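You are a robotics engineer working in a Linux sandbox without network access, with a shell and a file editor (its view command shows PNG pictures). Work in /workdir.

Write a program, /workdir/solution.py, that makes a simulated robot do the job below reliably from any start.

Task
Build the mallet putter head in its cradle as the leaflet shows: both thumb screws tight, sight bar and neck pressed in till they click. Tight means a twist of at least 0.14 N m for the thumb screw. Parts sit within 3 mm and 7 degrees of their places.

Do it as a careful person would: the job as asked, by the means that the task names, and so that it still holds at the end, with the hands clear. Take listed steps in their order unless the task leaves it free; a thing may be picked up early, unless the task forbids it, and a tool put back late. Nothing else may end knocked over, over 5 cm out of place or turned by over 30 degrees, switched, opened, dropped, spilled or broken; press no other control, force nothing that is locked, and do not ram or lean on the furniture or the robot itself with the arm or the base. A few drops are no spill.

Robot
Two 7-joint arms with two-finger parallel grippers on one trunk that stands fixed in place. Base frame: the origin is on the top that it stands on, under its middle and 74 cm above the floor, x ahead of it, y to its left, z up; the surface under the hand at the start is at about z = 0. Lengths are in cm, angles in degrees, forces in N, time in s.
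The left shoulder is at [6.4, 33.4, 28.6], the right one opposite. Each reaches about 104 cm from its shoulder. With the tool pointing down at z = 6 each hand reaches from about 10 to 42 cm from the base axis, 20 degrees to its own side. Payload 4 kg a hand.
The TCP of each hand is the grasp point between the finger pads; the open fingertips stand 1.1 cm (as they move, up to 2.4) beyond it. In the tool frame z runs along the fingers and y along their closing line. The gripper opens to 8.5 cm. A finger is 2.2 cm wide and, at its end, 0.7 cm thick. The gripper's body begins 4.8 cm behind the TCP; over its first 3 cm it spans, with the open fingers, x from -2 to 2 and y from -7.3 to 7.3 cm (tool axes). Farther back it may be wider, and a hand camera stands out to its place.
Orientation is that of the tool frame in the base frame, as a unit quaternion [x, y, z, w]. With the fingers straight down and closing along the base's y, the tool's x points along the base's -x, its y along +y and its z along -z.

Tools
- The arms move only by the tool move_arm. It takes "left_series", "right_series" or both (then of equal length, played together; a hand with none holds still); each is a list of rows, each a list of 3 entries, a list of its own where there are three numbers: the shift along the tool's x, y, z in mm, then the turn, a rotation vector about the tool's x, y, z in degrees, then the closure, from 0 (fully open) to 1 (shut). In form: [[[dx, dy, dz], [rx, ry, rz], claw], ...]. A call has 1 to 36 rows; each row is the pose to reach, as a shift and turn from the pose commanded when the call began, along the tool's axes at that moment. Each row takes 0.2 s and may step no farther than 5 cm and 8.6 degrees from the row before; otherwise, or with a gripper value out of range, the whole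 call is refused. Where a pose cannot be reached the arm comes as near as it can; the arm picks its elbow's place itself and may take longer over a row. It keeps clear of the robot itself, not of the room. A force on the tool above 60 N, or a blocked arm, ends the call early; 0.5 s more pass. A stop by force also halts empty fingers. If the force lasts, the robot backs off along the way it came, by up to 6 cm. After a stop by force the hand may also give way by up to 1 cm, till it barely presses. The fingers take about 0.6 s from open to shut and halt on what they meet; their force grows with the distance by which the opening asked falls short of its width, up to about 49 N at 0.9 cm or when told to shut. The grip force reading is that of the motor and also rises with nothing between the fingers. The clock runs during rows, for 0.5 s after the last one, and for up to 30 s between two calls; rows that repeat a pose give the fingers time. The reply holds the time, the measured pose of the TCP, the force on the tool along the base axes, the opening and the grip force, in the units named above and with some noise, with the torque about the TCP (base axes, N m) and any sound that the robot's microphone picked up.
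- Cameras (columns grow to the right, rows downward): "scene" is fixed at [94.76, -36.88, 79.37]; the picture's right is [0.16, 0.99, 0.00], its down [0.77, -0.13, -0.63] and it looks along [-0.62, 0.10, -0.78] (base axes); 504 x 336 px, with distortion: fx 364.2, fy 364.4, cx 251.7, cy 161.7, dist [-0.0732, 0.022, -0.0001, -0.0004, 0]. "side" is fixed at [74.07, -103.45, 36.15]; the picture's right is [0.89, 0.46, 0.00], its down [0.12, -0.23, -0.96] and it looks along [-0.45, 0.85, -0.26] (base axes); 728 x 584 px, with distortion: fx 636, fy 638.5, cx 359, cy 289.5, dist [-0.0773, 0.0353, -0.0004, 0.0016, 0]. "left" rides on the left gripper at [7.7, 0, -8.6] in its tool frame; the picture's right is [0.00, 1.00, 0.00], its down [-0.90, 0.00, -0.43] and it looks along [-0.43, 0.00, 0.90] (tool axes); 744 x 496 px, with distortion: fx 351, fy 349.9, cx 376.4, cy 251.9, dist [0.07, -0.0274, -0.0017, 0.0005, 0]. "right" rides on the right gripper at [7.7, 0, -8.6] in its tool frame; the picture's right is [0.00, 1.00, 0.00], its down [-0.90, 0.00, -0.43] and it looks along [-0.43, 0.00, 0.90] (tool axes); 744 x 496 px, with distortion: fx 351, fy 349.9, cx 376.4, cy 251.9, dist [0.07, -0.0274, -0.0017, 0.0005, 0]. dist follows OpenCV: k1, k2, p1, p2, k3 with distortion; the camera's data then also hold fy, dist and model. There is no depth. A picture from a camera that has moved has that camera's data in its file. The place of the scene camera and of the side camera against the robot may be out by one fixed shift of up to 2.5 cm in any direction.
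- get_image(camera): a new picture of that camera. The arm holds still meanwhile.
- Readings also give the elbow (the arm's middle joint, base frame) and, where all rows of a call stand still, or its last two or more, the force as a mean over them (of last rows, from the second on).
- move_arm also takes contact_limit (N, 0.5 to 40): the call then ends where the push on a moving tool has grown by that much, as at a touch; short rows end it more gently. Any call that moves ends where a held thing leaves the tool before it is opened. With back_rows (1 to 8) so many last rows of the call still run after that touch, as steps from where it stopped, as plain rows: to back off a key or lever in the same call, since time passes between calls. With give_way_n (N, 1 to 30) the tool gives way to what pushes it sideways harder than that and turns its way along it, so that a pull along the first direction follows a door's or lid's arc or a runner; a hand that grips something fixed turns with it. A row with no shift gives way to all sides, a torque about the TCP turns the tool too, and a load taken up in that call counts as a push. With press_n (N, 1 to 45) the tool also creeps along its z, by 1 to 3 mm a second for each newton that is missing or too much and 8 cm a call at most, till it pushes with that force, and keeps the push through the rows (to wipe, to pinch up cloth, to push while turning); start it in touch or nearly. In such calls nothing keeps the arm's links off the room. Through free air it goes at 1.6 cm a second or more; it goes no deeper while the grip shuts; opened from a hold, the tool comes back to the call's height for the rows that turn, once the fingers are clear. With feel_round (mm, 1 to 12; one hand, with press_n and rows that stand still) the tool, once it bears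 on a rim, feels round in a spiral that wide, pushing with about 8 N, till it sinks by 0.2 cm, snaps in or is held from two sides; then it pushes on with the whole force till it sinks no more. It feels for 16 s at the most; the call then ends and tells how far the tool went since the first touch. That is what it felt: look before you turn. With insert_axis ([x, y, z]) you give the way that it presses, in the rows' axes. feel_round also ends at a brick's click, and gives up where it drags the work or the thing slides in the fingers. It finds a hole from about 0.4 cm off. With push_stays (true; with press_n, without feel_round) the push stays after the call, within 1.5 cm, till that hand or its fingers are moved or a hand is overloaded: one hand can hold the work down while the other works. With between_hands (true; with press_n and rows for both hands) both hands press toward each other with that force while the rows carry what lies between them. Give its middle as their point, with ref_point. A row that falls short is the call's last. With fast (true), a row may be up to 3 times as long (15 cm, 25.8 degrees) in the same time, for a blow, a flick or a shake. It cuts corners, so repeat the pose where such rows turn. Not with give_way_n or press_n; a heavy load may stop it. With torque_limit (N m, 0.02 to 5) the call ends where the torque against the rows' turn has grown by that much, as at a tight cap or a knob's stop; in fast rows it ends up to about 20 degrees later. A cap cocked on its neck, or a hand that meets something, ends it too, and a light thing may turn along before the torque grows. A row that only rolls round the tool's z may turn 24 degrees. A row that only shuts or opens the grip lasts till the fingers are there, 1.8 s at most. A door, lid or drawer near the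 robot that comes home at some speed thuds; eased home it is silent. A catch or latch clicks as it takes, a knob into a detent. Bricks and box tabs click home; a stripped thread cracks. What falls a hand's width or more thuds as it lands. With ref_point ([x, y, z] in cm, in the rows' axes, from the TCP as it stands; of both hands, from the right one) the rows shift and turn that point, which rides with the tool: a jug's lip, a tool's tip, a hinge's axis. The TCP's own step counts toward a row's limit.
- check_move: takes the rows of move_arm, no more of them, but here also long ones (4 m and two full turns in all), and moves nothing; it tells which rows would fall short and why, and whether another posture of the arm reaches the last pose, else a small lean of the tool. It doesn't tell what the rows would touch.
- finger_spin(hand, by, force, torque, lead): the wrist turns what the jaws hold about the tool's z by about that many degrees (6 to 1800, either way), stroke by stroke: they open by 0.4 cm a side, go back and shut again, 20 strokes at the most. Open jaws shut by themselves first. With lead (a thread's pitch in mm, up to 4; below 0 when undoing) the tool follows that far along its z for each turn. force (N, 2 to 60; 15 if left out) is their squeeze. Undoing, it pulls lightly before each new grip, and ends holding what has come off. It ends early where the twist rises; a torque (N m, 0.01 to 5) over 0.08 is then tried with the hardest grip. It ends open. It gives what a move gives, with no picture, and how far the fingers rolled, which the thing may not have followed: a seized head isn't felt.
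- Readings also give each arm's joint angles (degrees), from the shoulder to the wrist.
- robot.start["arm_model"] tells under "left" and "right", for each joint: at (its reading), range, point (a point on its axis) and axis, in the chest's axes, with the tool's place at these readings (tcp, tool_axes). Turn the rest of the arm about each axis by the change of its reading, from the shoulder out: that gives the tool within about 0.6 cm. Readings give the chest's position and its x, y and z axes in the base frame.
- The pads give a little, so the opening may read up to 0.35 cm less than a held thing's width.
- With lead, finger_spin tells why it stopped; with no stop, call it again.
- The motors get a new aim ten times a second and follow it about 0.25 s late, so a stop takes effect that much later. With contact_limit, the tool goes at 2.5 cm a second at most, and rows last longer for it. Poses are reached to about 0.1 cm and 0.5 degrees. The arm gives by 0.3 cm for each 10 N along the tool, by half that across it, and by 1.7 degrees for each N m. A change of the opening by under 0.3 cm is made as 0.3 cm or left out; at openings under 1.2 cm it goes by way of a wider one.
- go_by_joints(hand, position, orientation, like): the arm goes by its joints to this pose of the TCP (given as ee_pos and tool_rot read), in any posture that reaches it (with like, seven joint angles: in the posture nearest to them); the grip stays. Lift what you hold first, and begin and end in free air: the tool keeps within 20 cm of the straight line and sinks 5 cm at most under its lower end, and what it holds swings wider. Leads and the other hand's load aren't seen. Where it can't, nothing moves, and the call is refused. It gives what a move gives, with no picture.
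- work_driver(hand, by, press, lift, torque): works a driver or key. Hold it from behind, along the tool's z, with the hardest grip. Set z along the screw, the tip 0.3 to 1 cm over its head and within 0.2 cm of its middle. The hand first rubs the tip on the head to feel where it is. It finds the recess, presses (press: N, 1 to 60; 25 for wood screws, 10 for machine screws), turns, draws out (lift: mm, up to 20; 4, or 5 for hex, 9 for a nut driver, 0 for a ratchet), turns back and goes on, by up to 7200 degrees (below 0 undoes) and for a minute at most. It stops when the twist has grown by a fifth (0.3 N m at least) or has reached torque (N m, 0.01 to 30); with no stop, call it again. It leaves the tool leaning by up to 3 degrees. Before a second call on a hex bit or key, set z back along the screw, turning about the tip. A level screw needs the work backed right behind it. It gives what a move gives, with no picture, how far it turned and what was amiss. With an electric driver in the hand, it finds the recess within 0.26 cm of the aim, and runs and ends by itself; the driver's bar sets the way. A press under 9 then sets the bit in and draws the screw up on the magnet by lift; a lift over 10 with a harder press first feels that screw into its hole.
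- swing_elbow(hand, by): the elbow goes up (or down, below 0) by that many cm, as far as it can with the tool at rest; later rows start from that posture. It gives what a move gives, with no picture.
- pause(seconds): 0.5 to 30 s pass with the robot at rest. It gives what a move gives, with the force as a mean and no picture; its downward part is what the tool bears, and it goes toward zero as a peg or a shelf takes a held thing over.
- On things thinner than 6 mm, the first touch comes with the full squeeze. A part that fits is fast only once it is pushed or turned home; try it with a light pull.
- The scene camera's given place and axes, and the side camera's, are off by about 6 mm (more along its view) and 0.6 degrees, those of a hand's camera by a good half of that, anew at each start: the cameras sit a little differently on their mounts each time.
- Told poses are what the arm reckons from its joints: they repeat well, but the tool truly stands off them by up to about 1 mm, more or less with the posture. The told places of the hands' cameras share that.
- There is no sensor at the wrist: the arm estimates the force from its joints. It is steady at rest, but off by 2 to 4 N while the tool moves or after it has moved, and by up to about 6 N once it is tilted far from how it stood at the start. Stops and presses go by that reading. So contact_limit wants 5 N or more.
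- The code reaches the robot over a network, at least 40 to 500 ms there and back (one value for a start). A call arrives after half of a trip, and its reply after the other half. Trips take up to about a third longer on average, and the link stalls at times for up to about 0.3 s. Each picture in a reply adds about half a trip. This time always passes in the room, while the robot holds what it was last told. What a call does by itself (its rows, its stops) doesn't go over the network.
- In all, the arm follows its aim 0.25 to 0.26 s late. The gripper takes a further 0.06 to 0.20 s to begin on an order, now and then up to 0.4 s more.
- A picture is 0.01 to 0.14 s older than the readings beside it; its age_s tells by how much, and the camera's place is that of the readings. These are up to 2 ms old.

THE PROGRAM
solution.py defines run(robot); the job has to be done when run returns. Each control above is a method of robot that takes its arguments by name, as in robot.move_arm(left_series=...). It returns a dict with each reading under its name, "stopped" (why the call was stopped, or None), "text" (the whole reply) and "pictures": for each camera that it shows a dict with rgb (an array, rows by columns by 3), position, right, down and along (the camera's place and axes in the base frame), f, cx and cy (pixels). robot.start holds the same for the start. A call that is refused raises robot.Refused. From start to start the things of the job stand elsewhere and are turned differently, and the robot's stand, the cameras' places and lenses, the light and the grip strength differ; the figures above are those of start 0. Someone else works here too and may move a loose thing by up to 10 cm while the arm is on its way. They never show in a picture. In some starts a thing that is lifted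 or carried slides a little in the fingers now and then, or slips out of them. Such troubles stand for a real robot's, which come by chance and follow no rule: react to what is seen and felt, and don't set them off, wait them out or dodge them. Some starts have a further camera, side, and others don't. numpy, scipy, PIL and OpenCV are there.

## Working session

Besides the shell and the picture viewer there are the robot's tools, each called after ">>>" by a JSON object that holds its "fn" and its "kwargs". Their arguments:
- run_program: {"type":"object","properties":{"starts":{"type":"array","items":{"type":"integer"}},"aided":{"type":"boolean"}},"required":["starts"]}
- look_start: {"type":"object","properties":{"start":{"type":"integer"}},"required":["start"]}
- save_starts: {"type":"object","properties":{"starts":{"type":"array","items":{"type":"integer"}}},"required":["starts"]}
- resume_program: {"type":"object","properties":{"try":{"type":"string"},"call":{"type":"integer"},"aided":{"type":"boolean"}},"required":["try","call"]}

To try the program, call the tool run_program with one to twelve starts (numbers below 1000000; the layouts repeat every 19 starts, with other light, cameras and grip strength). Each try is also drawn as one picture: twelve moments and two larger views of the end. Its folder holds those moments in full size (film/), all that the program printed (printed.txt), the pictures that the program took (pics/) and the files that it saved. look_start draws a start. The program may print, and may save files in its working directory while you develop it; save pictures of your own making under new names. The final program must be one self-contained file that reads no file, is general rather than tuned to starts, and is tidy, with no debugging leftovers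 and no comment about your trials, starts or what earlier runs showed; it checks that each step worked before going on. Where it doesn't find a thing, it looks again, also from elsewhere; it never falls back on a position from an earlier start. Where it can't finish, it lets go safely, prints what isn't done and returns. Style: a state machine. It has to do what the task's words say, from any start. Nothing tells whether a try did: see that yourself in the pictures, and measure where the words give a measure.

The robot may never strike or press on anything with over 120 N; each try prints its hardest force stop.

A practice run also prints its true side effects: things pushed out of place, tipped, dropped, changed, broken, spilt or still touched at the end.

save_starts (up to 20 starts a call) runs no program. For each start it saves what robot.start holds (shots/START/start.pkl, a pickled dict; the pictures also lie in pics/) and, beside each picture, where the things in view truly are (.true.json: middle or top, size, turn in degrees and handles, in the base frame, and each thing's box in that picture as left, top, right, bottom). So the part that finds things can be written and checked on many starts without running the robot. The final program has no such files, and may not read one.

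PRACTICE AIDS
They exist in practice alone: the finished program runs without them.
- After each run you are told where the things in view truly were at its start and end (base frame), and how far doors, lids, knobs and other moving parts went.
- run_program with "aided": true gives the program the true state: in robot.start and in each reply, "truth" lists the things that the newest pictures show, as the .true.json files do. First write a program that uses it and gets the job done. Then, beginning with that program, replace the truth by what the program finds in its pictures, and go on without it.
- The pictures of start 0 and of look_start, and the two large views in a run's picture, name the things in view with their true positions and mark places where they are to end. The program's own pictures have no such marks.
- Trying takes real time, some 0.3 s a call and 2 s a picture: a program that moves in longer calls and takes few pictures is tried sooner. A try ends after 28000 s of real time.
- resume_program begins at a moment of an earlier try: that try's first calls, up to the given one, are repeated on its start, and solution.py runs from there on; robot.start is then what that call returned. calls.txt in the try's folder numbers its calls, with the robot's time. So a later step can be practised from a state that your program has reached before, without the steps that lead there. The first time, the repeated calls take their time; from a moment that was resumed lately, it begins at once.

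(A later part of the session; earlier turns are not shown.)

```bash
cd /workdir && cat src/40_find.py
```

```text
# ------------------------------------------------------------------------------------------------
# The scene: what stands where
# ------------------------------------------------------------------------------------------------

WORK_DEPTH = 38.0
WIDE_MARGIN, NARROW_MARGIN = 1.5, 0.3
CELL = 0.35
TABLE = np.stack(np.meshgrid(np.arange(-12, 82, CELL), np.arange(-72, 62, CELL)), -1)
NECK_BERTHS = [flat(*BLOCK_SOCKET, 0.2, yaw) for yaw in (0, 90, 180, 270)]
BERTHS = {INSERT: [shift(*BLOCK_SLOT, 0.2)],
          NECK: [berth @ shift(z=0.6) @ turn(*lean) @ shift(z=-0.6)
                 for berth in NECK_BERTHS for lean in ((0, 0), (5, 0), (4, 4))],
          SCREW: [shift(*place, 0.3) for place in BLOCK_HOLES]}
ASKEW = [shift(0, -4.67) @ turn(z=side) @ shift(2.77 - 2.2 / np.tan(np.radians(lean)), 0, 0.4)
         @ turn(y=-lean) @ shift(2.7) for side in (0, 180) for lean in (26, 29, 33, 38, 45, 54, 65, 78, 90)]
LEANS = {BAR: ((0, 25), (0, -25), (15, 0), (-15, 0)), INSERT: ((0, 18), (0, -18))}


def sharpest(views, point, count):
    """The views that show a point largest."""
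    views = [view for view in views if view.shows(view.project(point))]
    return sorted(views, key=lambda view: np.linalg.norm(view.eye - point))[:count]


def blobs(image, size):
    return cv2.GaussianBlur(image, (0, 0), size) - cv2.GaussianBlur(image, (0, 0), 2 * size)


def fill_cells(cells, prisms, pose, value):
    for prism in prisms:
        outline = (apply(pose, prism.corners)[:, :2] - TABLE[0, 0]) / CELL
        cv2.fillConvexPoly(cells, cv2.convexHull(np.rint(outline).astype(np.int32)), value)


def distances_in(cells):
    """For each of the marked cells, how far it is to an unmarked one."""
    return CELL * cv2.distanceTransform(cells.astype(np.uint8), cv2.DIST_L2, 5)


class Scene:
    """The things on the table, as far as they are known.  phantoms: those that were not there
    when they were looked at again.  bases: where the arms stand on it.  margin: how far to keep
    from tall things."""

    def __init__(self):
        self.things, self.phantoms, self.bases, self.margin = [], [], [], WIDE_MARGIN
        self.table = np.zeros(TABLE.shape[:2], bool)
        self.mat = np.zeros(TABLE.shape[:2], np.float32)

    def all(self, kind):
        return [thing for thing in self.things if thing.kind is kind]

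    def first(self, kind):
        return next(iter(self.all(kind)), None)

    def missing(self):
        return [kind for kind, count in STOCK.items() if len(self.all(kind)) < count]

    def wanted(self, kind):
        """How many of the kind are still to be seen clearly."""
        return STOCK[kind] - sum(thing.seated or thing.score > CLEAR for thing in self.all(kind))

    def loose(self):
        return [thing for thing in self.things if thing.kind.pinches and not thing.seated]

    def refutes(self, reading):
        """Whether a dim reading is no better than one there that has proved false."""
        return any(phantom.kind is reading.kind and np.linalg.norm(phantom.centre - reading.centre) < 2
                   and reading.score < CLEAR and reading.scale < 1.1 * phantom.scale
                   for phantom in self.phantoms)

    def around(self, thing, reach):
        return [other for other in self.things if other is not thing and other.kind is not LEAFLET
                and np.linalg.norm(other.centre - thing.centre)
                < other.solid.radius + thing.solid.radius + reach]

    def berths(self, kind):
        """The poses of a thing of this kind in the holes of the parts block."""
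        return [block.pose @ berth for block in self.all(BLOCK) for berth in BERTHS.get(kind, ())]

    def in_block(self, thing):
        return any(difference(berth, thing.pose)[0] < 0.7 for berth in self.berths(thing.kind))

    def lies_plainly(self, thing):
        """Whether one picture is enough to tell how it lies."""
        on_mat = apply(thing.pose, thing.solid.corners)[:, 2].min() < 0.2 and thing.footing < 0.25
        return thing.spread is FIRM and (on_mat or thing.kind in CARRIERS) or self.in_block(thing)

    def depth(self, points):
        """How far points are behind the cradle, towards the wall."""
        cradle = self.first(CRADLE)
        return apply(inverse(cradle.pose), points)[..., 1] if cradle else np.zeros(points.shape[:-1])

    def height(self, places, kind):
        """How high the things that could carry one of this kind stand at the places (x, y)."""
        heights = np.zeros(places.shape[:-1])
        carriers = CARRIERS[:CARRIERS.index(kind) if kind in CARRIERS else None]
        for thing in self.things:
            if thing.seated or thing.kind in carriers and not thing.held:
                near = np.linalg.norm(places - thing.centre[:2], axis=-1) < thing.solid.radius
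                if near.any():
                    heights[near] = np.maximum(heights[near], thing.height(places[near]))
        return heights

    def gap(self, balls, ignore=()):
        """For each set of balls (pose, ball, 4), the least gap to the table and what is on it.
        Gaps over 2 count as 2.  The wall behind the leaflet counts as well."""
        centres, radii = balls[..., :3].reshape(-1, 3), balls[..., 3].reshape(-1)
        gaps = np.minimum(centres[:, 2] - radii, 2.0)
        solids = [(thing.solid, thing.pose, self.margin * (thing.kind is LEAFLET))
                  for thing in self.things if thing not in ignore]
        solids += [(POLE, np.eye(4), self.margin / 2)] + [(ARM_BASE, shift(*base), 0) for base in self.bases]
        for solid, pose, margin in solids:
            corners = apply(pose, solid.corners)
            near = np.flatnonzero(centres[:, 2] - radii < corners[:, 2].max() + 2 + margin)
            for axis in (0, 1):
                reach = radii[near] + 2 + margin
                near = near[(centres[near, axis] + reach > corners[:, axis].min())
                            & (centres[near, axis] - reach < corners[:, axis].max())]
            if len(near):
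                distance = solid.distance(apply(inverse(pose), centres[near]))
                gaps[near] = np.minimum(gaps[near], distance - radii[near] - margin)
        gaps = np.minimum(gaps, WORK_DEPTH - self.depth(centres) - radii)
        return gaps.reshape(balls.shape[:2]).min(1)

    def note_mat(self, views):
        """Keeps track of the cells where the bare mat shows.  The table is convex, and reaches as
        far as its mat has been seen."""
        votes = sum(sample(np.where(view.coloured("mat"), 1, -1).astype(np.float32) * view.clear,
                           view.project(lifted(TABLE, 0.0))) for view in views)
        self.mat = np.where(np.abs(votes) > 0.5, 0.6 * self.mat + votes, self.mat)
        cells = cv2.erode((votes > 0.5).astype(np.uint8), np.ones((7, 7), np.uint8)) | self.table
        if cells.any():
            self.table = cv2.fillConvexPoly(cells, cv2.convexHull(cv2.findNonZero(cells)), 1) > 0

    def room(self, but):
        """For each cell of the table, how far it is to anything but that thing and the bare mat."""
        bare = cv2.medianBlur((self.table & (self.mat >= 0)).astype(np.uint8), 5)
        fill_cells(bare, [rod(but.solid.radius + 1, 0, 1)], shift(*but.centre), 1)
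        fill_cells(bare, POLE.add[:2], np.eye(4), 0)
        for thing in self.things:
            if thing is not but:
                fill_cells(bare, thing.solid.add, thing.pose, 0)
        return distances_in(bare)

    def clutter(self):
        """For each cell of the table, how far it is to anything unknown that is too large to be a small part."""
        strange = (self.mat < 0).astype(np.uint8)
        for thing in self.things:
            fill_cells(strange, thing.solid.add, thing.pose, 0)
        return distances_in(distances_in(strange) < 2.8) - 2.8

    def evidence(self, view, colour, but=None):
        """For each pixel 1 if it has the colour, -1 if it has another, and 0 if that tells
        nothing.  What known things show of themselves never counts for the colour."""
        plain = np.where(view.coloured(colour), 1, -1).astype(np.float32)
        evidence = plain.copy()
        for thing in sorted(self.things, key=lambda thing: CARRIERS.index(thing.kind) if thing.kind in CARRIERS else 9):
            cover = view.silhouette(thing.solid, thing.pose)
            if thing is but or not cover.any():
                continue
            area = cv2.dilate(cover, np.ones((17, 17) if thing.kind is LEAFLET else (5, 5), np.uint8)) > 0
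            own = area & view.coloured(thing.kind.colour)
            if thing.kind is CRADLE:
                top = view.silhouette(Solid(CRADLE.solid.add[:1]), thing.pose) > 0
                grey, light = view.coloured("steel"), view.colours[1]
                evidence[area & grey & ~top] = 0
                evidence[top & grey & (light < view.typical_light(apply(thing.pose, CRADLE_RIM)) + 0.5)] = -1
            elif thing.kind is BODY and thing.seated and colour == "ivory":
                evidence[cover > 0] = view.warmth(cover > 0, view.scale(thing.centre))[cover > 0]
            elif thing.kind is BODY:
                evidence[own & (plain > 0)] = 0
            elif thing.kind in CARRIERS:
                evidence[cover > 0] = plain[cover > 0]
                evidence[own] = -1
            else:
                evidence[area if thing.kind is LEAFLET else own] = 0
        return evidence * view.clear


class Search:
    """Looks for things of one kind in some views; but: a known thing that is sought anew."""

    def __init__(self, scene, kind, views, but=None):
        self.scene, self.kind, self.views, self.but = scene, kind, views, but
        self.evidence = {view: scene.evidence(view, kind.colour, but) for view in views}

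    def places(self):
        """Where there is about the right amount of the kind's colour, likeliest first."""
        kind = self.kind
        points = lifted(TABLE, self.scene.height(TABLE, kind) + kind.size[2].clip(0, 2) * 0.6)
        total, weights = np.zeros(TABLE.shape[:2]), np.full(TABLE.shape[:2], 1e-9)
        for view, evidence in self.evidence.items():
            values = sample(evidence, view.project(points))
            weight = np.abs(values) * (40 / np.linalg.norm(points - view.eye, axis=-1)) ** 4
            total, weights = total + weight * (values > 0), weights + weight
        size = max(0.4 * kind.solid.radius, 0.7) / CELL
        footprint = np.zeros((101, 101), np.float32)
        for prism in kind.solid.add:
            outline = apply(kind.rests[0], prism.corners)[:, :2] / CELL + 50
            cv2.fillConvexPoly(footprint, cv2.convexHull(np.rint(outline).astype(np.int32)), 1)
        response = blobs((total / weights).astype(np.float32), size) / blobs(footprint, size).max()
        peaks = response >= cv2.dilate(response, np.ones((2 * int(size) + 1,) * 2, np.uint8))
        peaks &= (response > 0.25) & (weights > 0.1) & self.scene.table & (self.scene.depth(points) < 32)
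        if kind not in CARRIERS:
            peaks &= self.scene.clutter() > 1.5
        for base in self.scene.bases:
            peaks &= np.linalg.norm(TABLE - base[:2], axis=-1) > 6.5
        return TABLE[peaks][np.argsort(np.abs(np.log(response[peaks])))]

    def outline_match(self, pose, views, patches, place, cell):
        """How well the outline of the thing, shifted to its best place, matches the patches of
        colour that the views show round the place; and the pose so shifted.  Grey sides count
        for little, as they may mirror the mat."""
        height, total = apply(pose, self.kind.solid.centre)[2], 0
        for view, patch in zip(views, patches):
            whole, top = np.zeros((2, 45, 45), np.uint8)
            for prism in self.kind.solid.add:
                rays = apply(pose, prism.corners) - view.eye
                shadow = view.eye + rays * (height - view.eye[2]) / rays[:, 2:]
                outline = np.rint(16 * ((shadow[:, :2] - place) / cell + 22)).astype(np.int32)
                cv2.fillConvexPoly(whole, cv2.convexHull(outline), 1, shift=4)
                cv2.fillConvexPoly(top, cv2.convexHull(outline[rays[:, 2] >= np.median(rays[:, 2])]), 1, shift=4)
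            inside = top + 0.2 * whole if self.kind.grey else whole
            ring = cv2.dilate(whole, np.ones((5, 5), np.uint8)) - whole
            template = (inside / inside.sum() - ring / ring.sum()).astype(np.float32)
            total = total + cv2.matchTemplate(patch, template, cv2.TM_CCORR) / len(views) / 2
        _, score, _, best = cv2.minMaxLoc(total)
        return score, shift(*cell * (np.array(best) - 9)) @ pose

    def outlines(self, place, count):
        """The resting poses near a place whose outlines match the colour best; each way of lying
        gets its turn before a second guess at another."""
        kind, cell = self.kind, self.kind.solid.radius / 13
        offsets = cell * np.stack(np.meshgrid(*[np.arange(-31, 32)] * 2), -1)
        ground = self.scene.height(place + offsets[23:40:4, 23:40:4], kind).round(1)
        levels = np.unique(np.quantile(ground, (0.1, 0.6, 1), method="nearest"))
        views, ranked = sharpest(self.views, np.r_[place, 1.0], 2), []
        for level, rest in itertools.product(levels if views else (), kind.rests):
            points = lifted(place + offsets, level + apply(rest, kind.solid.centre)[2])
            patches = [sample(self.evidence[view], view.project(points)) for view in views]
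            matches = [self.outline_match(flat(*place, level, yaw) @ rest, views, patches, place, cell)
                       for yaw in kind.yaws(rest, 12)]
            chosen = []
            for score, pose in sorted(matches, key=lambda match: -match[0]):
                if score > 0.3 and len(chosen) < 4 and all(kind.mismatch(pose, other)[1] > 25 for other in chosen):
                    ranked.append((score - 0.06 * len(chosen), pose))
                    chosen.append(pose)
        ranked.sort(key=lambda match: -match[0])
        return [pose for score, pose in ranked[:count] if score > ranked[0][0] - 0.3]

    def leaning(self, pose):
        """The pose, lowered on to whatever is under it so that its middle comes lowest."""
        centre = apply(pose, self.kind.solid.centre)
        points = apply(pose, self.kind.balls[:, :3]) - centre
        ground = self.scene.height(centre[:2] + 0.9 * points[:, :2], self.kind)
        height, slope_x, slope_y = linprog(
            [1, 0, 0], -np.c_[np.ones(len(points)), points[:, :2]], points[:, 2] - ground,
            bounds=[(0, None), (-0.7, 0.7), (-0.7, 0.7)]).x
        lean = swung(shift(*centre[:2], height), 2, (-slope_x, -slope_y, 1))
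        return lean @ shift(*-centre) @ pose

    def grounded(self, pose, eye):
        """The pose, moved along the line of sight till it touches what is under it."""
        centre = apply(pose, self.kind.solid.centre)
        points = apply(pose, np.vstack([self.kind.solid.corners, self.kind.balls[:, :3]]))
        ground = self.scene.height(0.1 * centre[:2] + 0.9 * points[:, :2], self.kind)
        return shift(*(centre - eye) * (points[:, 2] - ground).min() / (eye - centre)[2]) @ pose

    def tipped(self, thing, lean):
        """The thing's pose if it shows in the same place, but leans by these angles."""
        middle = shift(*thing.solid.centre)
        eye = min((view.eye for view in self.views), key=lambda eye: np.linalg.norm(eye - thing.centre))
        return self.grounded(thing.pose @ middle @ turn(*lean) @ inverse(middle), eye)

    def agreement(self, pose, views, others):
        """How well the colour fills the outline of the thing at this pose, and ends there."""
        inner, outer = [], []
        for view in views:
            pixels = view.project(apply(pose, self.kind.solid.corners))
            low, high = pixels.min(0), pixels.max(0)
            step = max((high - low).max() / 40, 1.0)
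            grid = np.stack(np.meshgrid(*[np.arange(a - 4 * step, b + 4 * step, step)
                                          for a, b in zip(low, high)]), -1)
            rays = view.rays(grid)
            depths = [thing.solid.hit(apply(inverse(thing.pose), view.eye[None]),
                                      rays @ thing.pose[:3, :3]).reshape(grid.shape[:2])
                      for thing in [Thing(self.kind, pose)] + others]
            inside = np.isfinite(depths[0]) & (depths[0] <= np.min(depths, axis=0) + 0.1)
            near = cv2.dilate(inside.astype(np.uint8), np.ones((7, 7), np.uint8)) > 0
            values = sample(self.evidence[view], grid)
            over = view.eye + depths[0][inside, None] * rays[inside.ravel()] + 0.1 * UP
            upward = np.clip(10 * self.kind.solid.distance(apply(inverse(pose), over)), 0.2, 1)
            inner.append(np.maximum(values[inside], -upward if self.kind.grey else -1))
            outer.append(values[near & np.isinf(depths[0])])
        inner, outer = np.concatenate(inner), np.concatenate(outer)
        return (inner.sum() / (0.7 * np.abs(inner).sum() + 0.3 * len(inner) + 1)
                - outer.sum() / (0.7 * np.abs(outer).sum() + 0.3 * len(outer) + 1)) / 2

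    def measure(self, pose, spread, error):
        """The thing near a pose that may be off by so many cm, fitted to the edges and rated."""
        thing = Thing(self.kind, pose, spread)
        views = sharpest(self.views, thing.centre, 3)
        if views:
            others = [other for other in self.scene.around(thing, 0.5) if other is not self.but]
            thing.scale = views[0].scale(thing.centre)
            thing.matches = fit_edges([thing], views, spread, reaches_for(error, thing.scale), others)
            if spread is LOOSE:
                thing.pose = self.grounded(thing.pose, views[0].eye)
                thing.matches = fit_edges([thing], views, (0.5, 0.5, 0.04, 3, 3, 5), (3, 2, 2), others)
            if self.kind not in CARRIERS:
                thing.footing = abs(min([apply(thing.pose, thing.solid.corners)[:, 2].min()] + [
                    thing.gap(other) for other in others if other.seated or other.kind in CARRIERS]))
            shown = max(view.share_shown(thing) for view in views)
            thing.colour = self.agreement(thing.pose, views, others) * np.interp(shown, (0.3, 0.75), (0, 1))
        return thing

    def in_berths(self, place=None):
        """Readings of the holes of the parts block that are meant for the kind, or of those near a place."""
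        return [self.measure(pose, SHAKY if self.kind is NECK else FIRM, 0.4) for pose in self.scene.berths(self.kind)
                if place is None or np.linalg.norm(pose[:2, 3] - place) < self.kind.solid.radius]

    def examine(self, place):
        """The best reading of what lies at a place."""
        kind, error = self.kind, 0.25 + 0.09 * self.kind.solid.radius
        best = max(self.in_berths(place) + [Thing(kind, shift(*place))], key=lambda thing: thing.merit)
        if best.score > SURE:
            return best
        found = [self.measure(pose, FIRM, error) for pose in self.outlines(place, 4 if kind in CARRIERS else 9)]
        found.sort(key=lambda thing: -thing.merit)
        best = max(found[:1] + [best], key=lambda thing: thing.merit)
        if kind.pinches and found:
            usual = [thing for thing in found if thing.usual][:1]
            starts = [pose for thing in dict.fromkeys(found[:2] + usual) for pose in [self.leaning(thing.pose)]
                      if kind.mismatch(pose, thing.pose)[1] > 6]
            if best.edges < 0.75:
                starts += [self.tipped(thing, lean) for thing in usual for lean in LEANS.get(kind, ())]
            for pose in starts + [best.pose] * (kind in (CROWN, BAR)):
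                thing = self.measure(pose, LOOSE, error)
                if thing.merit > best.merit + (0.02 if kind is CROWN else 0.04):
                    best = thing
        return max([best] + self.askew(place), key=lambda thing: thing.merit)

    def askew(self, place):
        """Readings of the insert with one corner in its slot and the other end up, near a place."""
        poses = [body.pose @ pose for body in self.scene.all(BODY) if body.seated for pose in ASKEW]
        return [self.measure(pose, SHAKY, 0.3) for pose in poses
                if self.kind is INSERT and np.linalg.norm(pose[:2, 3] - place) < 4]

    def candidates(self, wanted):
        """Readings of the likely places, till enough of them are beyond doubt."""
        found = self.in_berths()
        for place in self.places()[:wanted + 8]:
            sure = [thing for thing in found if thing.score > SURE]
            if len(sure) >= wanted:
                break
            if not any(np.linalg.norm(thing.centre[:2] - place) < self.kind.solid.radius for thing in sure):
                found.append(self.examine(place))
        return [thing for thing in found if thing.score > LIKELY]


def find_things(scene, views):
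    """Adds to the scene the missing things that the views show, large ones first.  A thing that
    has been seen only dimly gives way to a better find."""
    scene.note_mat(views)
    groups = [[kind] for kind in CARRIERS] + [[kind for kind in STOCK if kind not in CARRIERS]]
    for kinds in groups:
        found = [thing for kind in kinds if scene.wanted(kind)
                 for thing in Search(scene, kind, views).candidates(scene.wanted(kind))]
        added = []
        for thing in sorted(found, key=lambda thing: -thing.score - 0.01 * thing.solid.radius):
            rivals = added + scene.all(thing.kind) + [other for other in scene.loose() if other.score > thing.score
                                                      and other.kind not in CARRIERS and thing.kind not in CARRIERS]
            if scene.refutes(thing) or any(thing.overlaps(other) for other in rivals):
                continue
            if thing.kind not in scene.missing():
                weakest = min(scene.all(thing.kind), key=lambda other: other.score + other.seated)
                if weakest.seated or weakest.score > min(CLEAR, thing.score - 0.05):
                    continue
                scene.things.remove(weakest)
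            added.append(thing)
            scene.things.append(thing)
        if kinds == [CRADLE]:
            if CRADLE in scene.missing():
                return
            if not scene.first(LEAFLET):
                scene.things.append(find_leaflet(scene, views))


def review_things(scene, views, point):
    """Measures anew the loose things round a point, and forgets those that are not there."""
    view = views[-1]
    for thing in sorted(scene.things, key=lambda thing: -thing.solid.radius):
        if (thing.seated or thing.held or thing.kind is LEAFLET or view.share_shown(thing) < 0.7
                or not view.shows(view.project(thing.centre))
                or np.linalg.norm(thing.centre - point) > 15 + thing.solid.radius):
            continue
        search = Search(scene, thing.kind, views, thing)
        fresh = search.measure(thing.pose, thing.spread, 0.4)
        if fresh.score < SURE or fresh.scale > 1.25 * thing.scale:
            fresh = max(fresh, search.examine(thing.centre[:2]), key=lambda reading: reading.merit)
        if fresh.score < LIKELY:
            thing.scale = view.scale(thing.centre)
            scene.things.remove(thing)
            scene.phantoms.append(thing)
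        elif fresh.scale > 0.8 * thing.scale or np.linalg.norm(fresh.centre - thing.centre) > 0.5:
            thing.adopt(fresh)


class Imprint:
    """The edges of a thing just where one picture shows them, and where it does not, as the model
    has them.  It stands in for the thing's solid."""

    def __init__(self, thing, view, others, centre):
        points, pixels, normals = view.model_edges(thing.solid, thing.pose)
        offsets, strength = view.find_edges(pixels, normals, 2.5)
        world = apply(thing.pose, points)
        plain = (edge_trust(strength) > 0.3) & ~view.hidden(world, others)
        pixels = pixels + (plain * offsets)[:, None] * normals
        depths = np.linalg.norm(world - view.eye, axis=1)[:, None]
        here, beside = (apply(inverse(thing.pose), view.eye + depths * view.rays(at))
                        for at in (pixels, pixels + normals[:, ::-1] * (-1, 1)))
        self.points, self.tangents, self.centre = here, unit(beside - here), centre

    def visible_edges(self, _):
        return self.points, self.tangents


class Hold:
    """A part in the fingers.  pose: the part's in the tool frame.  amiss: whether the picture shows
    that it is not where the grip should have it."""

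    def __init__(self, kind, pose, view, others):
        """view: a picture taken as the jaws have just shut.  others: things that may hide the part."""
        self.kind, self.pads = kind, shift(z=tip_reach(view.opening) - 0.4)
        part = self.fit(kind.solid, pose, view, (0.15, 0.03, 0.04, 1, 2, 1), others)
        self.pose, self.amiss = inverse(view.tool) @ part.pose, len(part.matches) > 10 and part.edges < 0.18
        self.imprint = Imprint(part, view, others, (inverse(self.pose) @ self.pads)[:3, 3])

    def fit(self, solid, pose, view, spread, others=()):
        part = Thing(self.kind, view.tool @ pose)
        part.solid = solid
        reaches = reaches_for(0.2, view.scale(part.centre))
        part.matches = fit_edges([part], [view], spread, reaches, others, view.tool[:3, :3])
        return part

    def support(self, part, view, doubt):
        """How many points of the imprint the picture bears out at the part's pose, less a doubt
        about a long slide.  Edges that run along the pads tell little about that."""
        _, pixels, normals = view.model_edges(self.imprint, part.pose)
        distance, angle = difference(inverse(self.pose) @ self.pads, inverse(part.pose) @ view.tool @ self.pads)
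        return (view.match_edges(pixels, normals, 1.6) @ (0.15 + np.abs(normals[:, 1]))
                - doubt * ((distance / 0.4) ** 2 + (angle / 8) ** 2))

    def follow(self, view, knocked):
        """Finds out from a later picture whether the part has slid between the pads, and how.
        That takes less proof when the part has knocked against something."""
        doubt, widest = (0.25, 20) if knocked else (1.0, 10)
        starts = [self.pads @ shift(*-drop * view.tool[2, :3] * (1, 0, 1)) @ turn(y=angle) @ inverse(self.pads)
                  @ self.pose for drop in (0, 0.3, -0.3 if knocked else 0.6) for angle in range(-widest, widest + 1, 5)]
        firm = self.fit(self.imprint, self.pose, view, (0.02, 0.02, 0.02, 0.3, 0.3, 0.3))
        slid = max((self.fit(self.imprint, start, view, (0.12, 0.02, 0.25, 1, 5, 1)) for start in starts),
                   key=lambda part: self.support(part, view, doubt))
        held = self.support(firm, view, 0.0)
        if self.support(slid, view, doubt) > held + doubt * (2 + 0.05 * held):
            self.pose = inverse(view.tool) @ slid.pose


def find_leaflet(scene, views):
    """The leaflet stands behind the cradle: print within the rim of its front, and none without."""
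    front = shift(y=-9.65) @ turn(x=-27.6)
    along, up = np.linspace(-20, 20, 15), np.linspace(1, 22, 6)
    inside = apply(front, [(x, 0, 0.8) for x in along] + [(x, 0, z) for x in (-20.2, 20.2) for z in up])
    outside = np.vstack([[(x, -10.8, 0) for x in along],
                         apply(front, [(x, 0, z) for x in (-22, 22) for z in up])])
    points, signs = np.vstack([inside, outside]), np.repeat([1, -1], len(inside))
    maps = [(view, scene.evidence(view, "print")) for view in views]
    cradle = scene.first(CRADLE).pose

    def rate(guesses):
        world = carried([cradle @ flat(x, y, 0, yaw) for x, y, yaw in guesses], np.c_[points, signs])
        return sum(sample(evidence, view.project(world[..., :3])) @ signs for view, evidence in maps)

    x, y, yaw = climb(rate, (-30, 15, -30), (30, 40, 30), (3, 0.8, 2))
    return Thing(LEAFLET, cradle @ flat(x, y, 0, yaw))
```

```bash
cd /workdir && sed -n 1,212p src/20_models.py
```

```text
# ------------------------------------------------------------------------------------------------
# The things of the job
# ------------------------------------------------------------------------------------------------

class Pinch:
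    """Where the pads may meet a part.  point: the middle between the two patches that they may
    touch; patch: half its width and height; axis: that of the part along which the jaws shut;
    width: that of the part there."""

    def __init__(self, point, patch, axis, width, cost=0.0):
        facing = {"x": turn(z=90), "y": turn(), "z": turn(x=90)}[axis]
        self.frame, self.patch = shift(*point) @ facing, patch
        self.width, self.cost = width, cost


class Kind:
    """A sort of thing.  colour: of the faces that point up.  rests: how it can lie on a flat top,
    the usual way first; it may be put down in the first few (stands).  spins: the turns that
    leave it looking the same.  sink: how deep the fingers set it into its seat."""

    def __init__(self, name, solid, colour, rests=(np.eye(4),), spins=(0,), pinches=(), sink=0.0,
                 stands=1):
        self.name, self.solid, self.colour = name, solid, colour
        self.pinches, self.sink, self.stands = pinches, sink, stands
        self.spins = np.array([turn(z=spin) for spin in spins])
        self.round, self.grey = len(spins) > 4, colour in ("steel", "white", "ivory")
        self.rests = []
        for rest in rests:
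            corners, centre = apply(rest, solid.corners), apply(rest, solid.centre)
            self.rests.append(shift(-centre[0], -centre[1], -corners[:, 2].min()) @ rest)
        points = solid.edges()[0][:, 0]
        points = points[np.unique(np.round(points / 0.6), axis=0, return_index=True)[1]]
        self.balls = np.c_[points, np.zeros(len(points))]
        self.size = np.ptp(apply(self.rests[0], solid.corners), axis=0)

    def yaws(self, rest, step):
        """The turns worth telling apart when it lies like this."""
        if abs(rest[2, 2]) < 0.99:
            return range(0, 360, step)
        return [0] if self.round else range(0, 360 // len(self.spins), step)

    def alike(self, pose, model):
        """Of the poses that look like the pose, the one that is turned most like the model."""
        if self.round:
            turned = swung(model, 2, pose[:3, 2])
            return pose_of(turned[:3, :3], pose[:3, 3])
        return min(pose @ self.spins, key=lambda other: difference(other, model)[1])

    def mismatch(self, pose, model):
        """Distance and angle between two poses, as far as they show."""
        middle = shift(*self.solid.centre)
        return difference(self.alike(pose, model) @ middle, model @ middle)


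FRONT_POCKETS = ((-4.1, -1.8), (4.1, -1.8))
REAR_POCKETS = ((-3.1, 2.8), (3.1, 2.8))
SCREW_HOLES = ((-3.3, 0.5), (3.3, 0.5))
SOCKET = (4.0, -3.7)
BLOCK_SOCKET = (4.5, 3.9)
BLOCK_SLOT = (-5.0, 4.05)
BLOCK_HOLES = ((-6.0, -4.15), (-1.0, -4.15))
ALL_ROUND = range(0, 360, 15)


def keyed_square(half, x=0.0, y=0.0):
    return np.array([(1, -1), (1, 1), (-0.35, 1), (-1, 0.35), (-1, -1)]) * half + (x, y)


def weight_kind(name, colour):
    return Kind(name, Solid([rod(0.9, 0, 1.35), rod(0.61, 1.35, 2.15)], step=0.18), colour,
                (np.eye(4), turn(y=90), turn(y=180)), ALL_ROUND,
                [Pinch((0, 0, 1.8), (0.05, 0.35), "y", 1.22),
                 Pinch((0, 0, 0.9), (0.05, 0.45), "y", 1.8),
                 Pinch((0, 0, 1.075), (0.4, 0.4), "z", 2.15, 1.0)], sink=1.4, stands=2)


CRADLE = Kind("cradle", Solid(
    [box(-7.19, 7.19, -6.68, 6.68, 0, 1.6, 0.8), box(-9.33, 9.33, -1.66, 0.67, 0, 0.45)]
    + [rod(0.46, 0.45, 0.8, x, -0.45) for x in (-8.43, 8.43)],
    [Prism(dee(5.7, -5.2, -1.3, 5.2, 2.8), 0.8, 1.6)]), "black")
CRADLE_RIM = [(x, y, 1.6) for t in np.linspace(-6, 6, 9) for x, y in ((t, 6), (t, -6), (6.5, t), (-6.5, t))]

LEAFLET = Kind("leaflet", Solid(
    [Prism([(-9.65, 0), (9.65, 0), (4.2, 26.5)], -21, 21, turn(y=90) @ turn(z=90))], step=1.0), "white")

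BLOCK = Kind("parts block", Solid(
    [box(-9.5, 9.5, -6.5, 6.5, 0, 1.4, 0.3)],
    [box(-0.57, 0.57, -0.57, 0.57, 0.2, 1.4, frame=shift(*BLOCK_SOCKET)),
     box(-2.78, 2.78, -0.29, 0.29, 0.2, 1.4, frame=shift(*BLOCK_SLOT))]
    + [rod(0.33, 0.2, 1.4, *place) for place in BLOCK_HOLES]), "wood")

REST = Kind("crown rest", Solid(
    [box(-6.2, 6.2, 3.1, 4.1, 0, 1), box(-6.2, 6.2, -4.1, -3.1, 0, 1), box(-0.5, 0.5, -3.5, 3.5, 0, 0.6)]),
    "wood", spins=(0, 180))

BODY = Kind("mallet body", Solid(
    [Prism(dee(5.6, -4.42, -1.3, 5.1, 2.8), 0, 1.8), box(-5.6, 5.6, -5.1, -4.42, 0, 2.6, 0.2)],
    [box(-2.77, 2.77, -4.95, -4.39, 0.4, 2.6), box(-2.42, 2.42, -5.1, -4.95, 0.4, 2.6),
     box(-2.3, 2.3, -6, -3.5, 1.82, 3),
     box(-1.2, 1.2, -1.9, 2.7, 0.4, 1.8, 0.3), Prism(keyed_square(0.55, *SOCKET), 0.4, 1.8)]
    + [rod(0.95, 0.4, 1.8, *place) for place in FRONT_POCKETS + REAR_POCKETS]
    + [rod(0.325, 0.5, 1.8, *place) for place in SCREW_HOLES]), "steel",
    pinches=[Pinch((x, -0.2, 1.2), (1, 0.6), "x", 4.4) for x in (-3.4, 3.4)], sink=0.8)

CROWN = Kind("crown plate", Solid(
    [Prism(dee(5.6, -4.32, -1.3, 5.08, 2.8), 0, 0.8)],
    [box(-1.51, 1.51, -2.21, 3.01, 0, 0.8, 0.15), box(3.41, 4.6, -4.4, -3.1, 0, 0.8)]
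    + [rod(0.75, 0, 0.8, *place) for place in FRONT_POCKETS + REAR_POCKETS]
    + [rod(0.38, 0, 0.8, *place) for place in SCREW_HOLES]), "blue",
    pinches=[Pinch((x, -0.5, 0.45), (1, 0.35), "x", 4.09) for x in (-3.555, 3.555)]
    + [Pinch((0, 4.045, 0.45), (1, 0.35), "y", 2.07, 1.0)])

INSERT = Kind("face insert", Solid(
    [Prism([(2.7, 2.2), (-2.7, 2.2), *rectangle(-2.7, 2.7, 0, 2.2, 0.12)[8:]], -0.24, 0.24, turn(x=90))],
    step=0.1), "ivory", (np.eye(4), turn(x=90)), (0, 180),
    [Pinch((0, 0, 1.8), (1, 0.4), "y", 0.48), Pinch((0, 0, 1.7), (0.24, 0.5), "x", 5.4, 1.0)], sink=1.4)

BRASS = weight_kind("brass weight", "brass")

RED = weight_kind("red weight", "red")

SCREW = Kind("thumb screw", Solid([rod(0.3, 0, 1.1), rod(0.99, 1.1, 2.05)], step=0.18), "steel",
             (np.eye(4), turn(y=90), turn(y=180), turn(y=57.5)), ALL_ROUND,
             [Pinch((0, 0, 1.6), (0.05, 0.45), "y", 2.0), Pinch((0, 0, 0.55), (0.05, 0.5), "y", 0.6, 0.3)],
             sink=0.8, stands=2)

BAR = Kind("sight bar", Solid([box(-1.45, 1.45, -2.55, 2.55, 0, 1, 0.1)],
                              [box(-0.1, 0.1, -2.42, 2.42, 0.97, 1)], step=0.18), "white",
           (np.eye(4), turn(y=90), turn(y=180)), (0, 180),
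           [Pinch((0, 0, 0.6), (1, 0.4), "x", 2.9), Pinch((0, 0, 0.6), (1, 0.4), "y", 5.1)],
           sink=0.4, stands=2)

HOSEL = shift(-0.09, -1.31, 5.0) @ turn(y=20)
NECK = Kind("putter neck", Solid(
    [Prism(keyed_square(0.5), 0, 1.8), box(-0.66, 0.66, -0.67, 0.67, 1.8, 4.8),
     box(-0.66, 0.66, -1.97, 0.67, 4.23, 5.21), rod(0.6, 0, 3.1, frame=HOSEL)],
    [rod(0.46, 3.07, 3.1, frame=HOSEL)], step=0.18), "steel",
    (turn(y=-90), turn(x=-90), turn(y=81), turn(x=70.7)),
    pinches=[Pinch((0, -0.65, 4.7), (0.64, 0.5), "y", 2.7),
             Pinch((0, 0, 4.5), (0.6, 0.7), "x", 1.4, 1.0),
             Pinch((0, -1.7, 4.6), (0.25, 0.35), "x", 1.4, 1.5),
             Pinch((0, 0, 2.9), (0.6, 1.0), "y", 1.4, 0.7),
             Pinch((0.64, -1.31, 7.0), (0.1, 0.8), "y", 1.22, 2.0)], sink=1.8)

STOCK = {CRADLE: 1, BLOCK: 1, BODY: 1, CROWN: 1, REST: 1, BRASS: 2, RED: 2, BAR: 1, NECK: 1, SCREW: 2,
         INSERT: 1}
CARRIERS = [CRADLE, BLOCK, BODY, CROWN, REST]
LIKELY, CLEAR, SURE = 0.42, 0.57, 0.66
FIRM = (0.5, 0.5, 0.02, 0.02, 0.02, 12)
SHAKY = (0.3, 0.3, 0.03, 6, 6, 8)
LOOSE = (0.5, 0.5, 0.5, 8, 8, 12)

POLE = Solid([rod(4.9, 0, 8), box(-12, 7.5, -3.3, 3.3, 7.5, 11.5),
              rod(2.4, 0, 120, frame=shift(0.5, 0, 10) @ turn(y=-16))])
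BASE_CLEARANCE = 5.9
ARM_BASE = Solid([rod(4.8, 0, 2.9), rod(BASE_CLEARANCE, 2.9, 14)])


class Thing:
    """matches: how well the points on its edges agreed with the pictures; colour: how well that did.
    scale: their pixels to the cm.  spread: how freely it was fitted; FIRM where it lies flat on
    something, SHAKY in a hole, and LOOSE otherwise.  footing: how far it seemed to float or be sunk."""

    def __init__(self, kind, pose, spread=FIRM):
        self.kind, self.solid, self.pose, self.spread = kind, kind.solid, pose, spread
        self.matches, self.colour, self.scale, self.footing = np.zeros(1), 0.0, 0.0, 0.0
        self.seated = self.held = False

    def adopt(self, reading):
        self.pose, self.spread, self.footing = reading.pose, reading.spread, reading.footing
        self.matches, self.colour, self.scale = reading.matches, reading.colour, reading.scale

    @property
    def centre(self):
        return apply(self.pose, self.solid.centre)

    @property
    def edges(self):
        return self.matches.mean()

    @property
    def score(self):
        return np.sqrt(self.edges * max(self.colour, 0.0))

    @property
    def usual(self):
        """Whether it lies the usual way up."""
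        return angle_between(self.pose[2, :3], self.kind.rests[0][2, :3]) < 35

    @property
    def merit(self):
        """For choosing between readings of one picture: how many edges it explains, how well edges
        and colour agree, and doubts about its footing and unusual ways of lying seen from afar."""
        doubt = 0.5 * np.clip(self.footing - 0.12, 0, 0.25) + (0 if self.usual else 0.6 / max(self.scale, 1))
        return np.log(np.maximum([len(self.matches), self.edges, self.colour], 0.05)) @ (0.35, 0.45, 0.25) - doubt

    def height(self, places):
        """How high it stands at the places (x, y); -inf beside it."""
        back = inverse(self.pose)
        starts = apply(back, lifted(places, 20.0))
        return 20 - self.solid.hit(starts, np.tile(-back[:3, 2], (len(starts), 1)))

    def gap(self, other):
        """How far it is from another thing; below zero where they cut into each other."""
        return min(a.solid.distance(apply(inverse(a.pose) @ b.pose, points)).min()
                   for a, b in ((self, other), (other, self))
                   for points in [np.vstack([b.solid.centre, b.solid.edges()[0][:, 0]])])

    def overlaps(self, other, margin=-0.2):
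        return self.gap(other) < margin
```

```bash
cd /workdir && cat src/60_plan.py
```

```text
# ------------------------------------------------------------------------------------------------
# Planning grips and transfers
# ------------------------------------------------------------------------------------------------

FINGER_MARGIN = 0.12
DROP = 0.3
LEAST_SLACK, MOST_SLACK = 0.8, 2.0
STEEPEST = 67.0
TRAVEL_HEIGHT = 5.0
STOP_COST = 3.0
DRAG_LENGTH = 4.0


class Grip:
    """The pose of the tool in the frame of a part that it holds."""

    def __init__(self, pose, width, cost):
        self.pose, self.width, self.cost = pose, width, cost


@functools.lru_cache(maxsize=None)
def grips_of(kind):
    """For each pinch and slant, the grips that hold best and keep the fingers off the floor as the
    part is taken in any one way of lying and is set down in any other, or into its seat."""
    rests = [rest[2] for rest in kind.rests]
    floors = rests + [np.array([0, 0, 1, -kind.sink])]
    floors += [rest + (0, 0, 0, DROP - 0.01) for rest in rests[:kind.stands] if len(rests) > 1]
    sides, depths = np.array(list(itertools.product(np.linspace(-0.9, 0.9, 19),
                                                    np.linspace(-0.2, 1.3, 31)))).T

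    def inside(points):
        """How far points lie within the outline of the pads, for each place of these."""
        return np.minimum(1.1 - np.abs(points[:, 0] - sides[:, None]), depths[:, None] - points[:, 2])

    grips = []
    for pinch, slant in itertools.product(kind.pinches, range(-180, 180, 15)):
        aim = pinch.frame @ DOWN @ turn(y=slant)
        facing = [k for k, floor in enumerate(floors) if abs(floor[:3] @ aim[:3, 1]) < 0.1
                  and angle_between(floor[:3], -aim[:3, 2]) < STEEPEST]
        if not facing:
            continue
        patch = np.array(list(itertools.product(np.linspace(-1, 1, 9), [0], np.linspace(-1, 1, 15))))
        cover = inside(apply(inverse(aim) @ pinch.frame, patch * (pinch.patch[0], 0, pinch.patch[1])))
        costs = pinch.cost + 3 * (1 - np.clip(cover / 0.4, 0, 1).mean(1)) + 0.15 * np.abs(sides) + 0.1 * depths
        edges = apply(inverse(aim), kind.solid.edges()[0][:, 0])
        beside = edges[np.abs(np.abs(edges[:, 1]) - pinch.width / 2 - 0.4) < 0.32]
        usable = (cover.max(1) > 0.2) & (inside(beside).max(1, initial=-1) < -0.04)
        tools = np.array([aim @ shift(side, 0, depth - tip_reach(pinch.width))
                          for side, depth in zip(sides, depths)])
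        shut, ajar = (carried(tools, hand_balls(pinch.width + slack)) for slack in (0.12, LEAST_SLACK))
        for balls, margin in ((shut, 0.02), (ajar, 0.1)):
            gaps = kind.solid.distance(balls[usable, :, :3]) - balls[usable, :, 3]
            usable[usable] = gaps.min(1) > margin
        above = {k: usable & ((shut[..., :3] @ floors[k][:3] + floors[k][3] - shut[..., 3]).min(1) > FINGER_MARGIN)
                 for k in facing}
        best = {np.argmin(np.where(above[a] & above[b], costs, np.inf))
                for a, b in itertools.product(facing, facing) if a <= len(rests) and (above[a] & above[b]).any()}
        grips += [Grip(tools[k] @ turn(z=flip), pinch.width, costs[k]) for k in best for flip in (0, 180)]
    return grips


def drop_for(tools, width):
    """How far hands at these poses have to rise for their fingers to keep off the mat."""
    balls = carried(tools, hand_balls(width))
    return np.maximum(FINGER_MARGIN - (balls[..., 2] - balls[..., 3]).min(1), 0)


def unlikeness(these, those):
    """For each pair of poses, from 0 where they are turned alike to 4 where half a turn apart."""
    return 3 - np.einsum("aij,bij->ab", these[:, :3, :3], those[:, :3, :3])


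def hover_of(tool):
    return raised(tool @ shift(z=-3), 3)


def lift_of(scene, tool, width):
    """Where a hand goes first with what it has taken: up, and away from an arm's base close by."""
    balls = hand_balls(width)
    fingers = apply(tool, balls[balls[:, 3] == 0, :3])
    base = min(scene.bases, key=lambda base: np.linalg.norm(base - tool[:3, 3]))
    missing = BASE_CLEARANCE + 0.3 - np.linalg.norm((fingers - base)[:, :2], axis=1).min()
    return shift(*max(missing, 0) * unit((tool[:3, 3] - base)[:2]), 3) @ tool


class Stand:
    """A pose at which a part is taken or left.  rim: the height of the surface that it sinks into
    there, or is set on.  tools (spin, grip): the poses of a hand that holds it there.
    costs (arm, spin, grip): how much each of these is to be avoided.  landing: the stand for a hand
    that brings the part, where that differs; it may let go of the part just over the mat."""

    def __init__(self, pose, rim, tools, costs):
        self.pose, self.rim, self.tools, self.costs = pose, rim, tools, costs
        self.landing = None

    def rule_out(self, arm, tool, angle=10):
        turned = 3 - np.einsum("sgij,ij->sg", self.tools[..., :3, :3], tool[:3, :3])
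        near = np.linalg.norm(self.tools[..., :3, 3] - tool[:3, 3], axis=-1) < 1.5
        self.costs[arm][near & (turned < np.radians(angle) ** 2)] = np.inf


class Transfer:
    """One carrying of a thing by an arm, from one pose of the tool to another.  The goal is the
    thing's pose at its end."""

    def __init__(self, arm, thing, grip, pick, place, goal, rim):
        self.arm, self.thing, self.grip = arm, thing, grip
        self.pick, self.place, self.goal, self.rim = pick, place, goal, rim
        self.to_seat = self.back = False

    def turn_back(self):
        self.place, self.goal = self.pick, self.pick @ inverse(self.grip.pose)
        self.rim -= self.depth()
        self.to_seat, self.back = False, True

    def balls(self):
        """What the hand and its load take up."""
        load = carried(inverse(self.grip.pose), self.thing.kind.balls)[0]
        return np.vstack([hand_balls(self.grip.width), load])

    def depth(self):
        """How far the thing sinks in at its goal."""
        return self.rim - apply(self.goal, self.thing.solid.corners)[:, 2].min()

    def above_goal(self):
        return raised(self.place, self.depth() + (3.0 if self.thing.kind in CARRIERS else 2.0))


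class Planner:
    """Plans the moving of one thing, with the arm that is not at work taken as parked."""

    def __init__(self, scene, arms, thing, banned=(), ignore=()):
        """banned: arms and poses with which a hold has failed."""
        self.scene, self.arms, self.thing, self.banned = scene, arms, thing, banned
        self.ignore, self.grips = [thing, *ignore], grips_of(thing.kind)
        self.routers = [Router(scene, arm, other.parked_balls) for arm, other in zip(arms, arms[::-1])]
        self.bases = np.vstack([arm.parked_balls[:6] for arm in arms])
        self.reached, self.carries = {}, {}

    def stand(self, pose, rim=0.0, care=1.0, drop=0.0):
        """care: how much a leaning hand is to be avoided there.  drop: how far the part may fall."""
        kind = self.thing.kind
        if kind.round and 20 < tilt_of(pose) < 160:
            pose = pose @ turn(z=np.degrees(np.arctan2(pose[2, 1], pose[2, 0])))
        tools = (pose @ kind.spins)[:, None] @ np.array([grip.pose for grip in self.grips])
        leans, slopes = lean_of(tools), np.abs(tools[..., 2, 1])
        costs = np.where((leans < STEEPEST) & (slopes < (0.2 if kind.round else 0.6)),
                         care * ((leans / 45) ** 2 + leans / 60), np.inf)
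        strains = np.array([arm.chain.strain(tools.reshape(-1, 4, 4)).reshape(costs.shape)
                            for arm in self.arms])
        costs[np.isinf(strains.min(0))] = np.inf
        for width in {grip.width for grip in self.grips}:
            chosen = np.isfinite(costs) & [grip.width == width for grip in self.grips]
            if drop and chosen.any():
                falls = np.minimum(drop_for(tools[chosen], width), drop)
                tools[chosen, 2, 3] += falls
                costs[chosen] += falls
            for slack, lift in ((0.0, 0.0), (LEAST_SLACK, 0.0), (1.5, 0.5)):
                chosen &= np.isfinite(costs)
                if chosen.any():
                    balls = carried(shift(z=lift) @ tools[chosen], hand_balls(width + slack))
                    gaps = self.scene.gap(balls, self.ignore)
                    if lift:
                        crowding = np.clip(3.5 - ball_gap(balls, self.bases), 0, None)
                        costs[chosen] += 2 * np.clip(0.6 - gaps, 0, 1) + crowding
                    else:
                        costs[chosen] += np.where(gaps > 0.03, 0, np.inf)
        stand = Stand(pose, rim, tools, costs + strains)
        for arm, tool in self.banned:
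            stand.rule_out(self.arms.index(arm), tool, 20)
        return stand

    def free_spots(self):
        """Places on the bare mat with room for the thing and the hand, and their costs."""
        scene, thing = self.scene, self.thing
        room = scene.room(thing) - np.hypot(*thing.kind.size[:2]) / 2
        reach, home, way = ([np.linalg.norm(TABLE - point[:2], axis=-1) for point in points] for points in (
            [arm.chain.base for arm in self.arms], [scene.first(CRADLE).centre], [thing.centre]))
        costs = (0.4 * np.clip(5 - room, 0, None) + 0.01 * (home[0] + way[0])
                 + 0.02 * np.abs(np.array(reach) - 40).min(0))
        costs[(room < 1.5) | (np.min(reach, axis=0) < 20) | (scene.depth(lifted(TABLE, 0.0)) > 14)] = np.inf
        spots = []
        while len(spots) < 10 and np.isfinite(costs.min()):
            best = np.unravel_index(np.argmin(costs), costs.shape)
            spots.append((costs[best], TABLE[best]))
            costs[np.linalg.norm(TABLE - TABLE[best], axis=-1) < 9] = np.inf
        return spots

    def stops(self):
        """Stands at which the thing can be left for a new grip."""
        kind, stands = self.thing.kind, []
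        present = max(range(len(kind.rests)), key=lambda k: kind.rests[k][2, :3] @ self.thing.pose[2, :3])
        for cost, spot in self.free_spots():
            for rest in (kind.rests[k] for k in sorted({*range(kind.stands), present})):
                for yaw in kind.yaws(rest, 45):
                    stands.append(self.stand(flat(*spot, 0, yaw) @ rest))
                    stands[-1].landing = self.stand(stands[-1].pose, drop=DROP)
                    stands[-1].landing.costs += STOP_COST + cost
        block = self.scene.first(BLOCK)
        for berth in NECK_BERTHS if block and kind is NECK else ():
            stands.append(self.stand(block.pose @ berth, block.pose[2, 3] + 1.4))
            stands[-1].landing = self.stand(stands[-1].pose, stands[-1].rim)
            stands[-1].landing.costs += STOP_COST
        return [stand for stand in stands if np.isfinite(stand.costs).any()]

    def can_enter(self, tool, grip, slack):
        """Whether jaws that are so much wider than the thing get round it, and off it again."""
        balls = carried(line(hover_of(tool), tool, 1.0), hand_balls(grip.width + slack))
        own = self.thing.solid.distance(apply(grip.pose @ inverse(tool), balls[..., :3])) - balls[..., 3]
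        return min(self.scene.gap(balls, self.ignore).min(), own.min()) > 0.03 * slack / LEAST_SLACK

    def reach(self, a, tool, grip):
        """The joint angles with which the empty hand gets to a hold and lifts from it, or None."""
        key = a, grip, tool.round(3).tobytes()
        if key not in self.reached:
            arm, router, ajar = self.arms[a], self.routers[a], hand_balls(grip.width + LEAST_SLACK)
            way = (any(self.can_enter(tool, grip, slack) for slack in (LEAST_SLACK, MOST_SLACK))
                   and router.route(arm.joints, arm.tool, hover_of(tool), ajar, self.ignore, TRAVEL_HEIGHT))
            ending = line(hover_of(tool), tool, 2.0) + [lift_of(self.scene, tool, grip.width)]
            self.reached[key] = router.straight(way[1], ending, self.ignore) if way else None
        return self.reached[key]

    def can_carry(self, a, transfer):
        key = a, transfer.pick.round(3).tobytes(), transfer.place.round(3).tobytes()
        if key not in self.carries:
            router, joints = self.routers[a], self.reach(a, transfer.pick, transfer.grip)
            way = router.route(joints, lift_of(self.scene, transfer.pick, transfer.grip.width),
                               transfer.above_goal(), transfer.balls(), self.ignore, TRAVEL_HEIGHT)
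            ending = [transfer.place] + line(transfer.place, hover_of(transfer.place), 2.0)
            self.carries[key] = bool(way) and router.straight(way[1], ending, self.ignore) is not None
        return self.carries[key]

    def link(self, source, target, a, g):
        """The transfer between two stands by that arm and grip.  If it does not work out, the
        costs of the stands are raised, and it gives None."""
        picks, places = source.tools[:, g], target.tools[:, g]
        costs = source.costs[a, :, g, None] + target.costs[a, :, g] + 0.1 * unlikeness(picks, places)
        i, j = np.unravel_index(np.argmin(costs), costs.shape)
        for stand, tool in ((source, picks[i]), (target, places[j])):
            if self.reach(a, tool, self.grips[g]) is None:
                stand.rule_out(a, tool)
                return None
        transfer = Transfer(self.arms[a], self.thing, self.grips[g], picks[i], places[j],
                            target.pose @ self.thing.kind.spins[j], target.rim)
        if self.can_carry(a, transfer):
            return transfer
        source.costs[a, i, g] += 0.3
        target.costs[a, j, g] += 2.0
        return None

    def search(self, stands, endings, limit):
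        """The transfers of the cheapest chain from the first stand on that stands the test.
        endings: what it costs to end at each stand."""
        efforts = np.add.outer([0.4 * arm.parked for arm in self.arms], [grip.cost + 0.01 for grip in self.grips])
        landings = [stand.landing or stand for stand in stands]
        for _ in range(200):
            picks = np.array([stand.costs.min(1) + efforts for stand in stands], np.float32)
            places = np.array([stand.costs.min(1) for stand in landings], np.float32)
            links = np.array([(pick + places).min((1, 2)) for pick in picks])
            costs, before = dijkstra(links, indices=0, return_predecessors=True)
            chain = [np.argmin(costs + endings)]
            if not (costs + endings)[chain[0]] < limit:
                break
            self.cost = (costs + endings)[chain[0]]
            while chain[0]:
                chain.insert(0, before[chain[0]])
            transfers = [self.link(stands[s], landings[t],
                                   *np.unravel_index(np.argmin(picks[s] + places[t]), efforts.shape))
                         for s, t in zip(chain, chain[1:])]
            if all(transfers):
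                return transfers
        return []

    def plan(self, seat=None, rim=0.0):
        """The transfers that bring the thing to its seat, or with no seat out of the way."""
        stands = [self.stand(self.thing.pose)]
        if np.isinf(stands[0].costs).all():
            return []
        if seat is None:
            stands += [stand for stand in self.stops() if difference(stand.pose, self.thing.pose)[0] > 5]
            usual = self.thing.kind.rests[0][2, :3]
            endings = [np.inf] + [angle_between(stand.pose[2, :3], usual) / 30 for stand in stands[1:]]
            return self.search(stands, endings, np.inf)
        stands.append(self.stand(seat, rim, 2.0))
        transfers = self.search(stands, [np.inf, 0], STOP_COST + 2.5)
        if not transfers:
            stands += self.stops()
            transfers = self.search(stands, [np.inf, 0] + [np.inf] * (len(stands) - 2), 40)
        if transfers:
            transfers[-1].to_seat = True
        return transfers


def way_out(scene, thing):
    """The shift along the table that gives a hemmed-in thing the most room."""
    points = apply(thing.pose, thing.kind.balls[:, :3])
    bumpers = lifted(lifted(points[:, :2], points[:, 2].min() + 3.1), 3.0)

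    def room(pull):
        balls = carried([shift(*share * pull) for share in (0.25, 0.5, 1)], bumpers).reshape(-1, 1, 4)
        return (np.minimum(scene.gap(balls, [thing]), 0).mean()
                - 0.003 * np.linalg.norm(thing.centre + pull - scene.first(CRADLE).centre))

    return shift(*max((turn(z=way)[:3, 0] * DRAG_LENGTH for way in range(0, 360, 20)), key=room))


def touches(scene, thing, pull):
    """Tool poses at which the tips of the shut jaws rest on the thing's top, with room for the pull."""
    offsets = thing.solid.radius * np.array(list(itertools.product(np.linspace(-1, 1, 25), repeat=2)))
    heights = thing.height(thing.centre[:2] + offsets)
    best = np.argmax(heights - 0.1 * np.linalg.norm(offsets, axis=1))
    top, shut, tools = np.r_[thing.centre[:2] + offsets[best], heights[best]], hand_balls(0.0), []
    for yaw, lean in itertools.product(range(0, 360, 20), range(-40, 41, 20)):
        tool = shift(*top) @ turn(z=yaw) @ turn(y=lean) @ DOWN @ shift(0.9 * np.sign(lean), 0, -tip_reach(0))
        if scene.gap(carried([tool, pull @ tool, hover_of(pull @ tool)], shut), [thing]).min() > 0.1:
            tools.append(tool)
    return np.reshape(tools, (-1, 4, 4))


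def viewpoints(scene, arm, point, distance, like, eyes):
    """Costs and tool poses from which the arm's camera sees the point well, the handiest first.
    like: a pose to keep near.  eyes: places from which it has been looked at already."""
    aim = DOWN @ shift(*-apply(MOUNT, distance * unit((0, -0.06, 1))))
    leans = [(0, 0)] + list(itertools.product((18, 33), range(0, 360, 45)))
    tools = np.array([shift(*point) @ turn(z=way) @ turn(y=lean) @ turn(z=yaw - way) @ aim
                      for lean, way in leans for yaw in range(0, 360, 20)])
    costs = arm.chain.strain(tools) + lean_of(tools) / 12 + 0.15 * unlikeness(like[None], tools)[0]
    for eye in eyes:
        costs += 3 * np.exp(-(((tools @ MOUNT)[:, :3, 3] - eye) ** 2).sum(1) / (0.5 * distance) ** 2)
    costs[scene.gap(carried(tools, hand_balls(FULL_OPENING))) < 1.5] = np.inf
    return [(costs[k], tools[k]) for k in np.argsort(costs)[:25] if np.isfinite(costs[k])]
```

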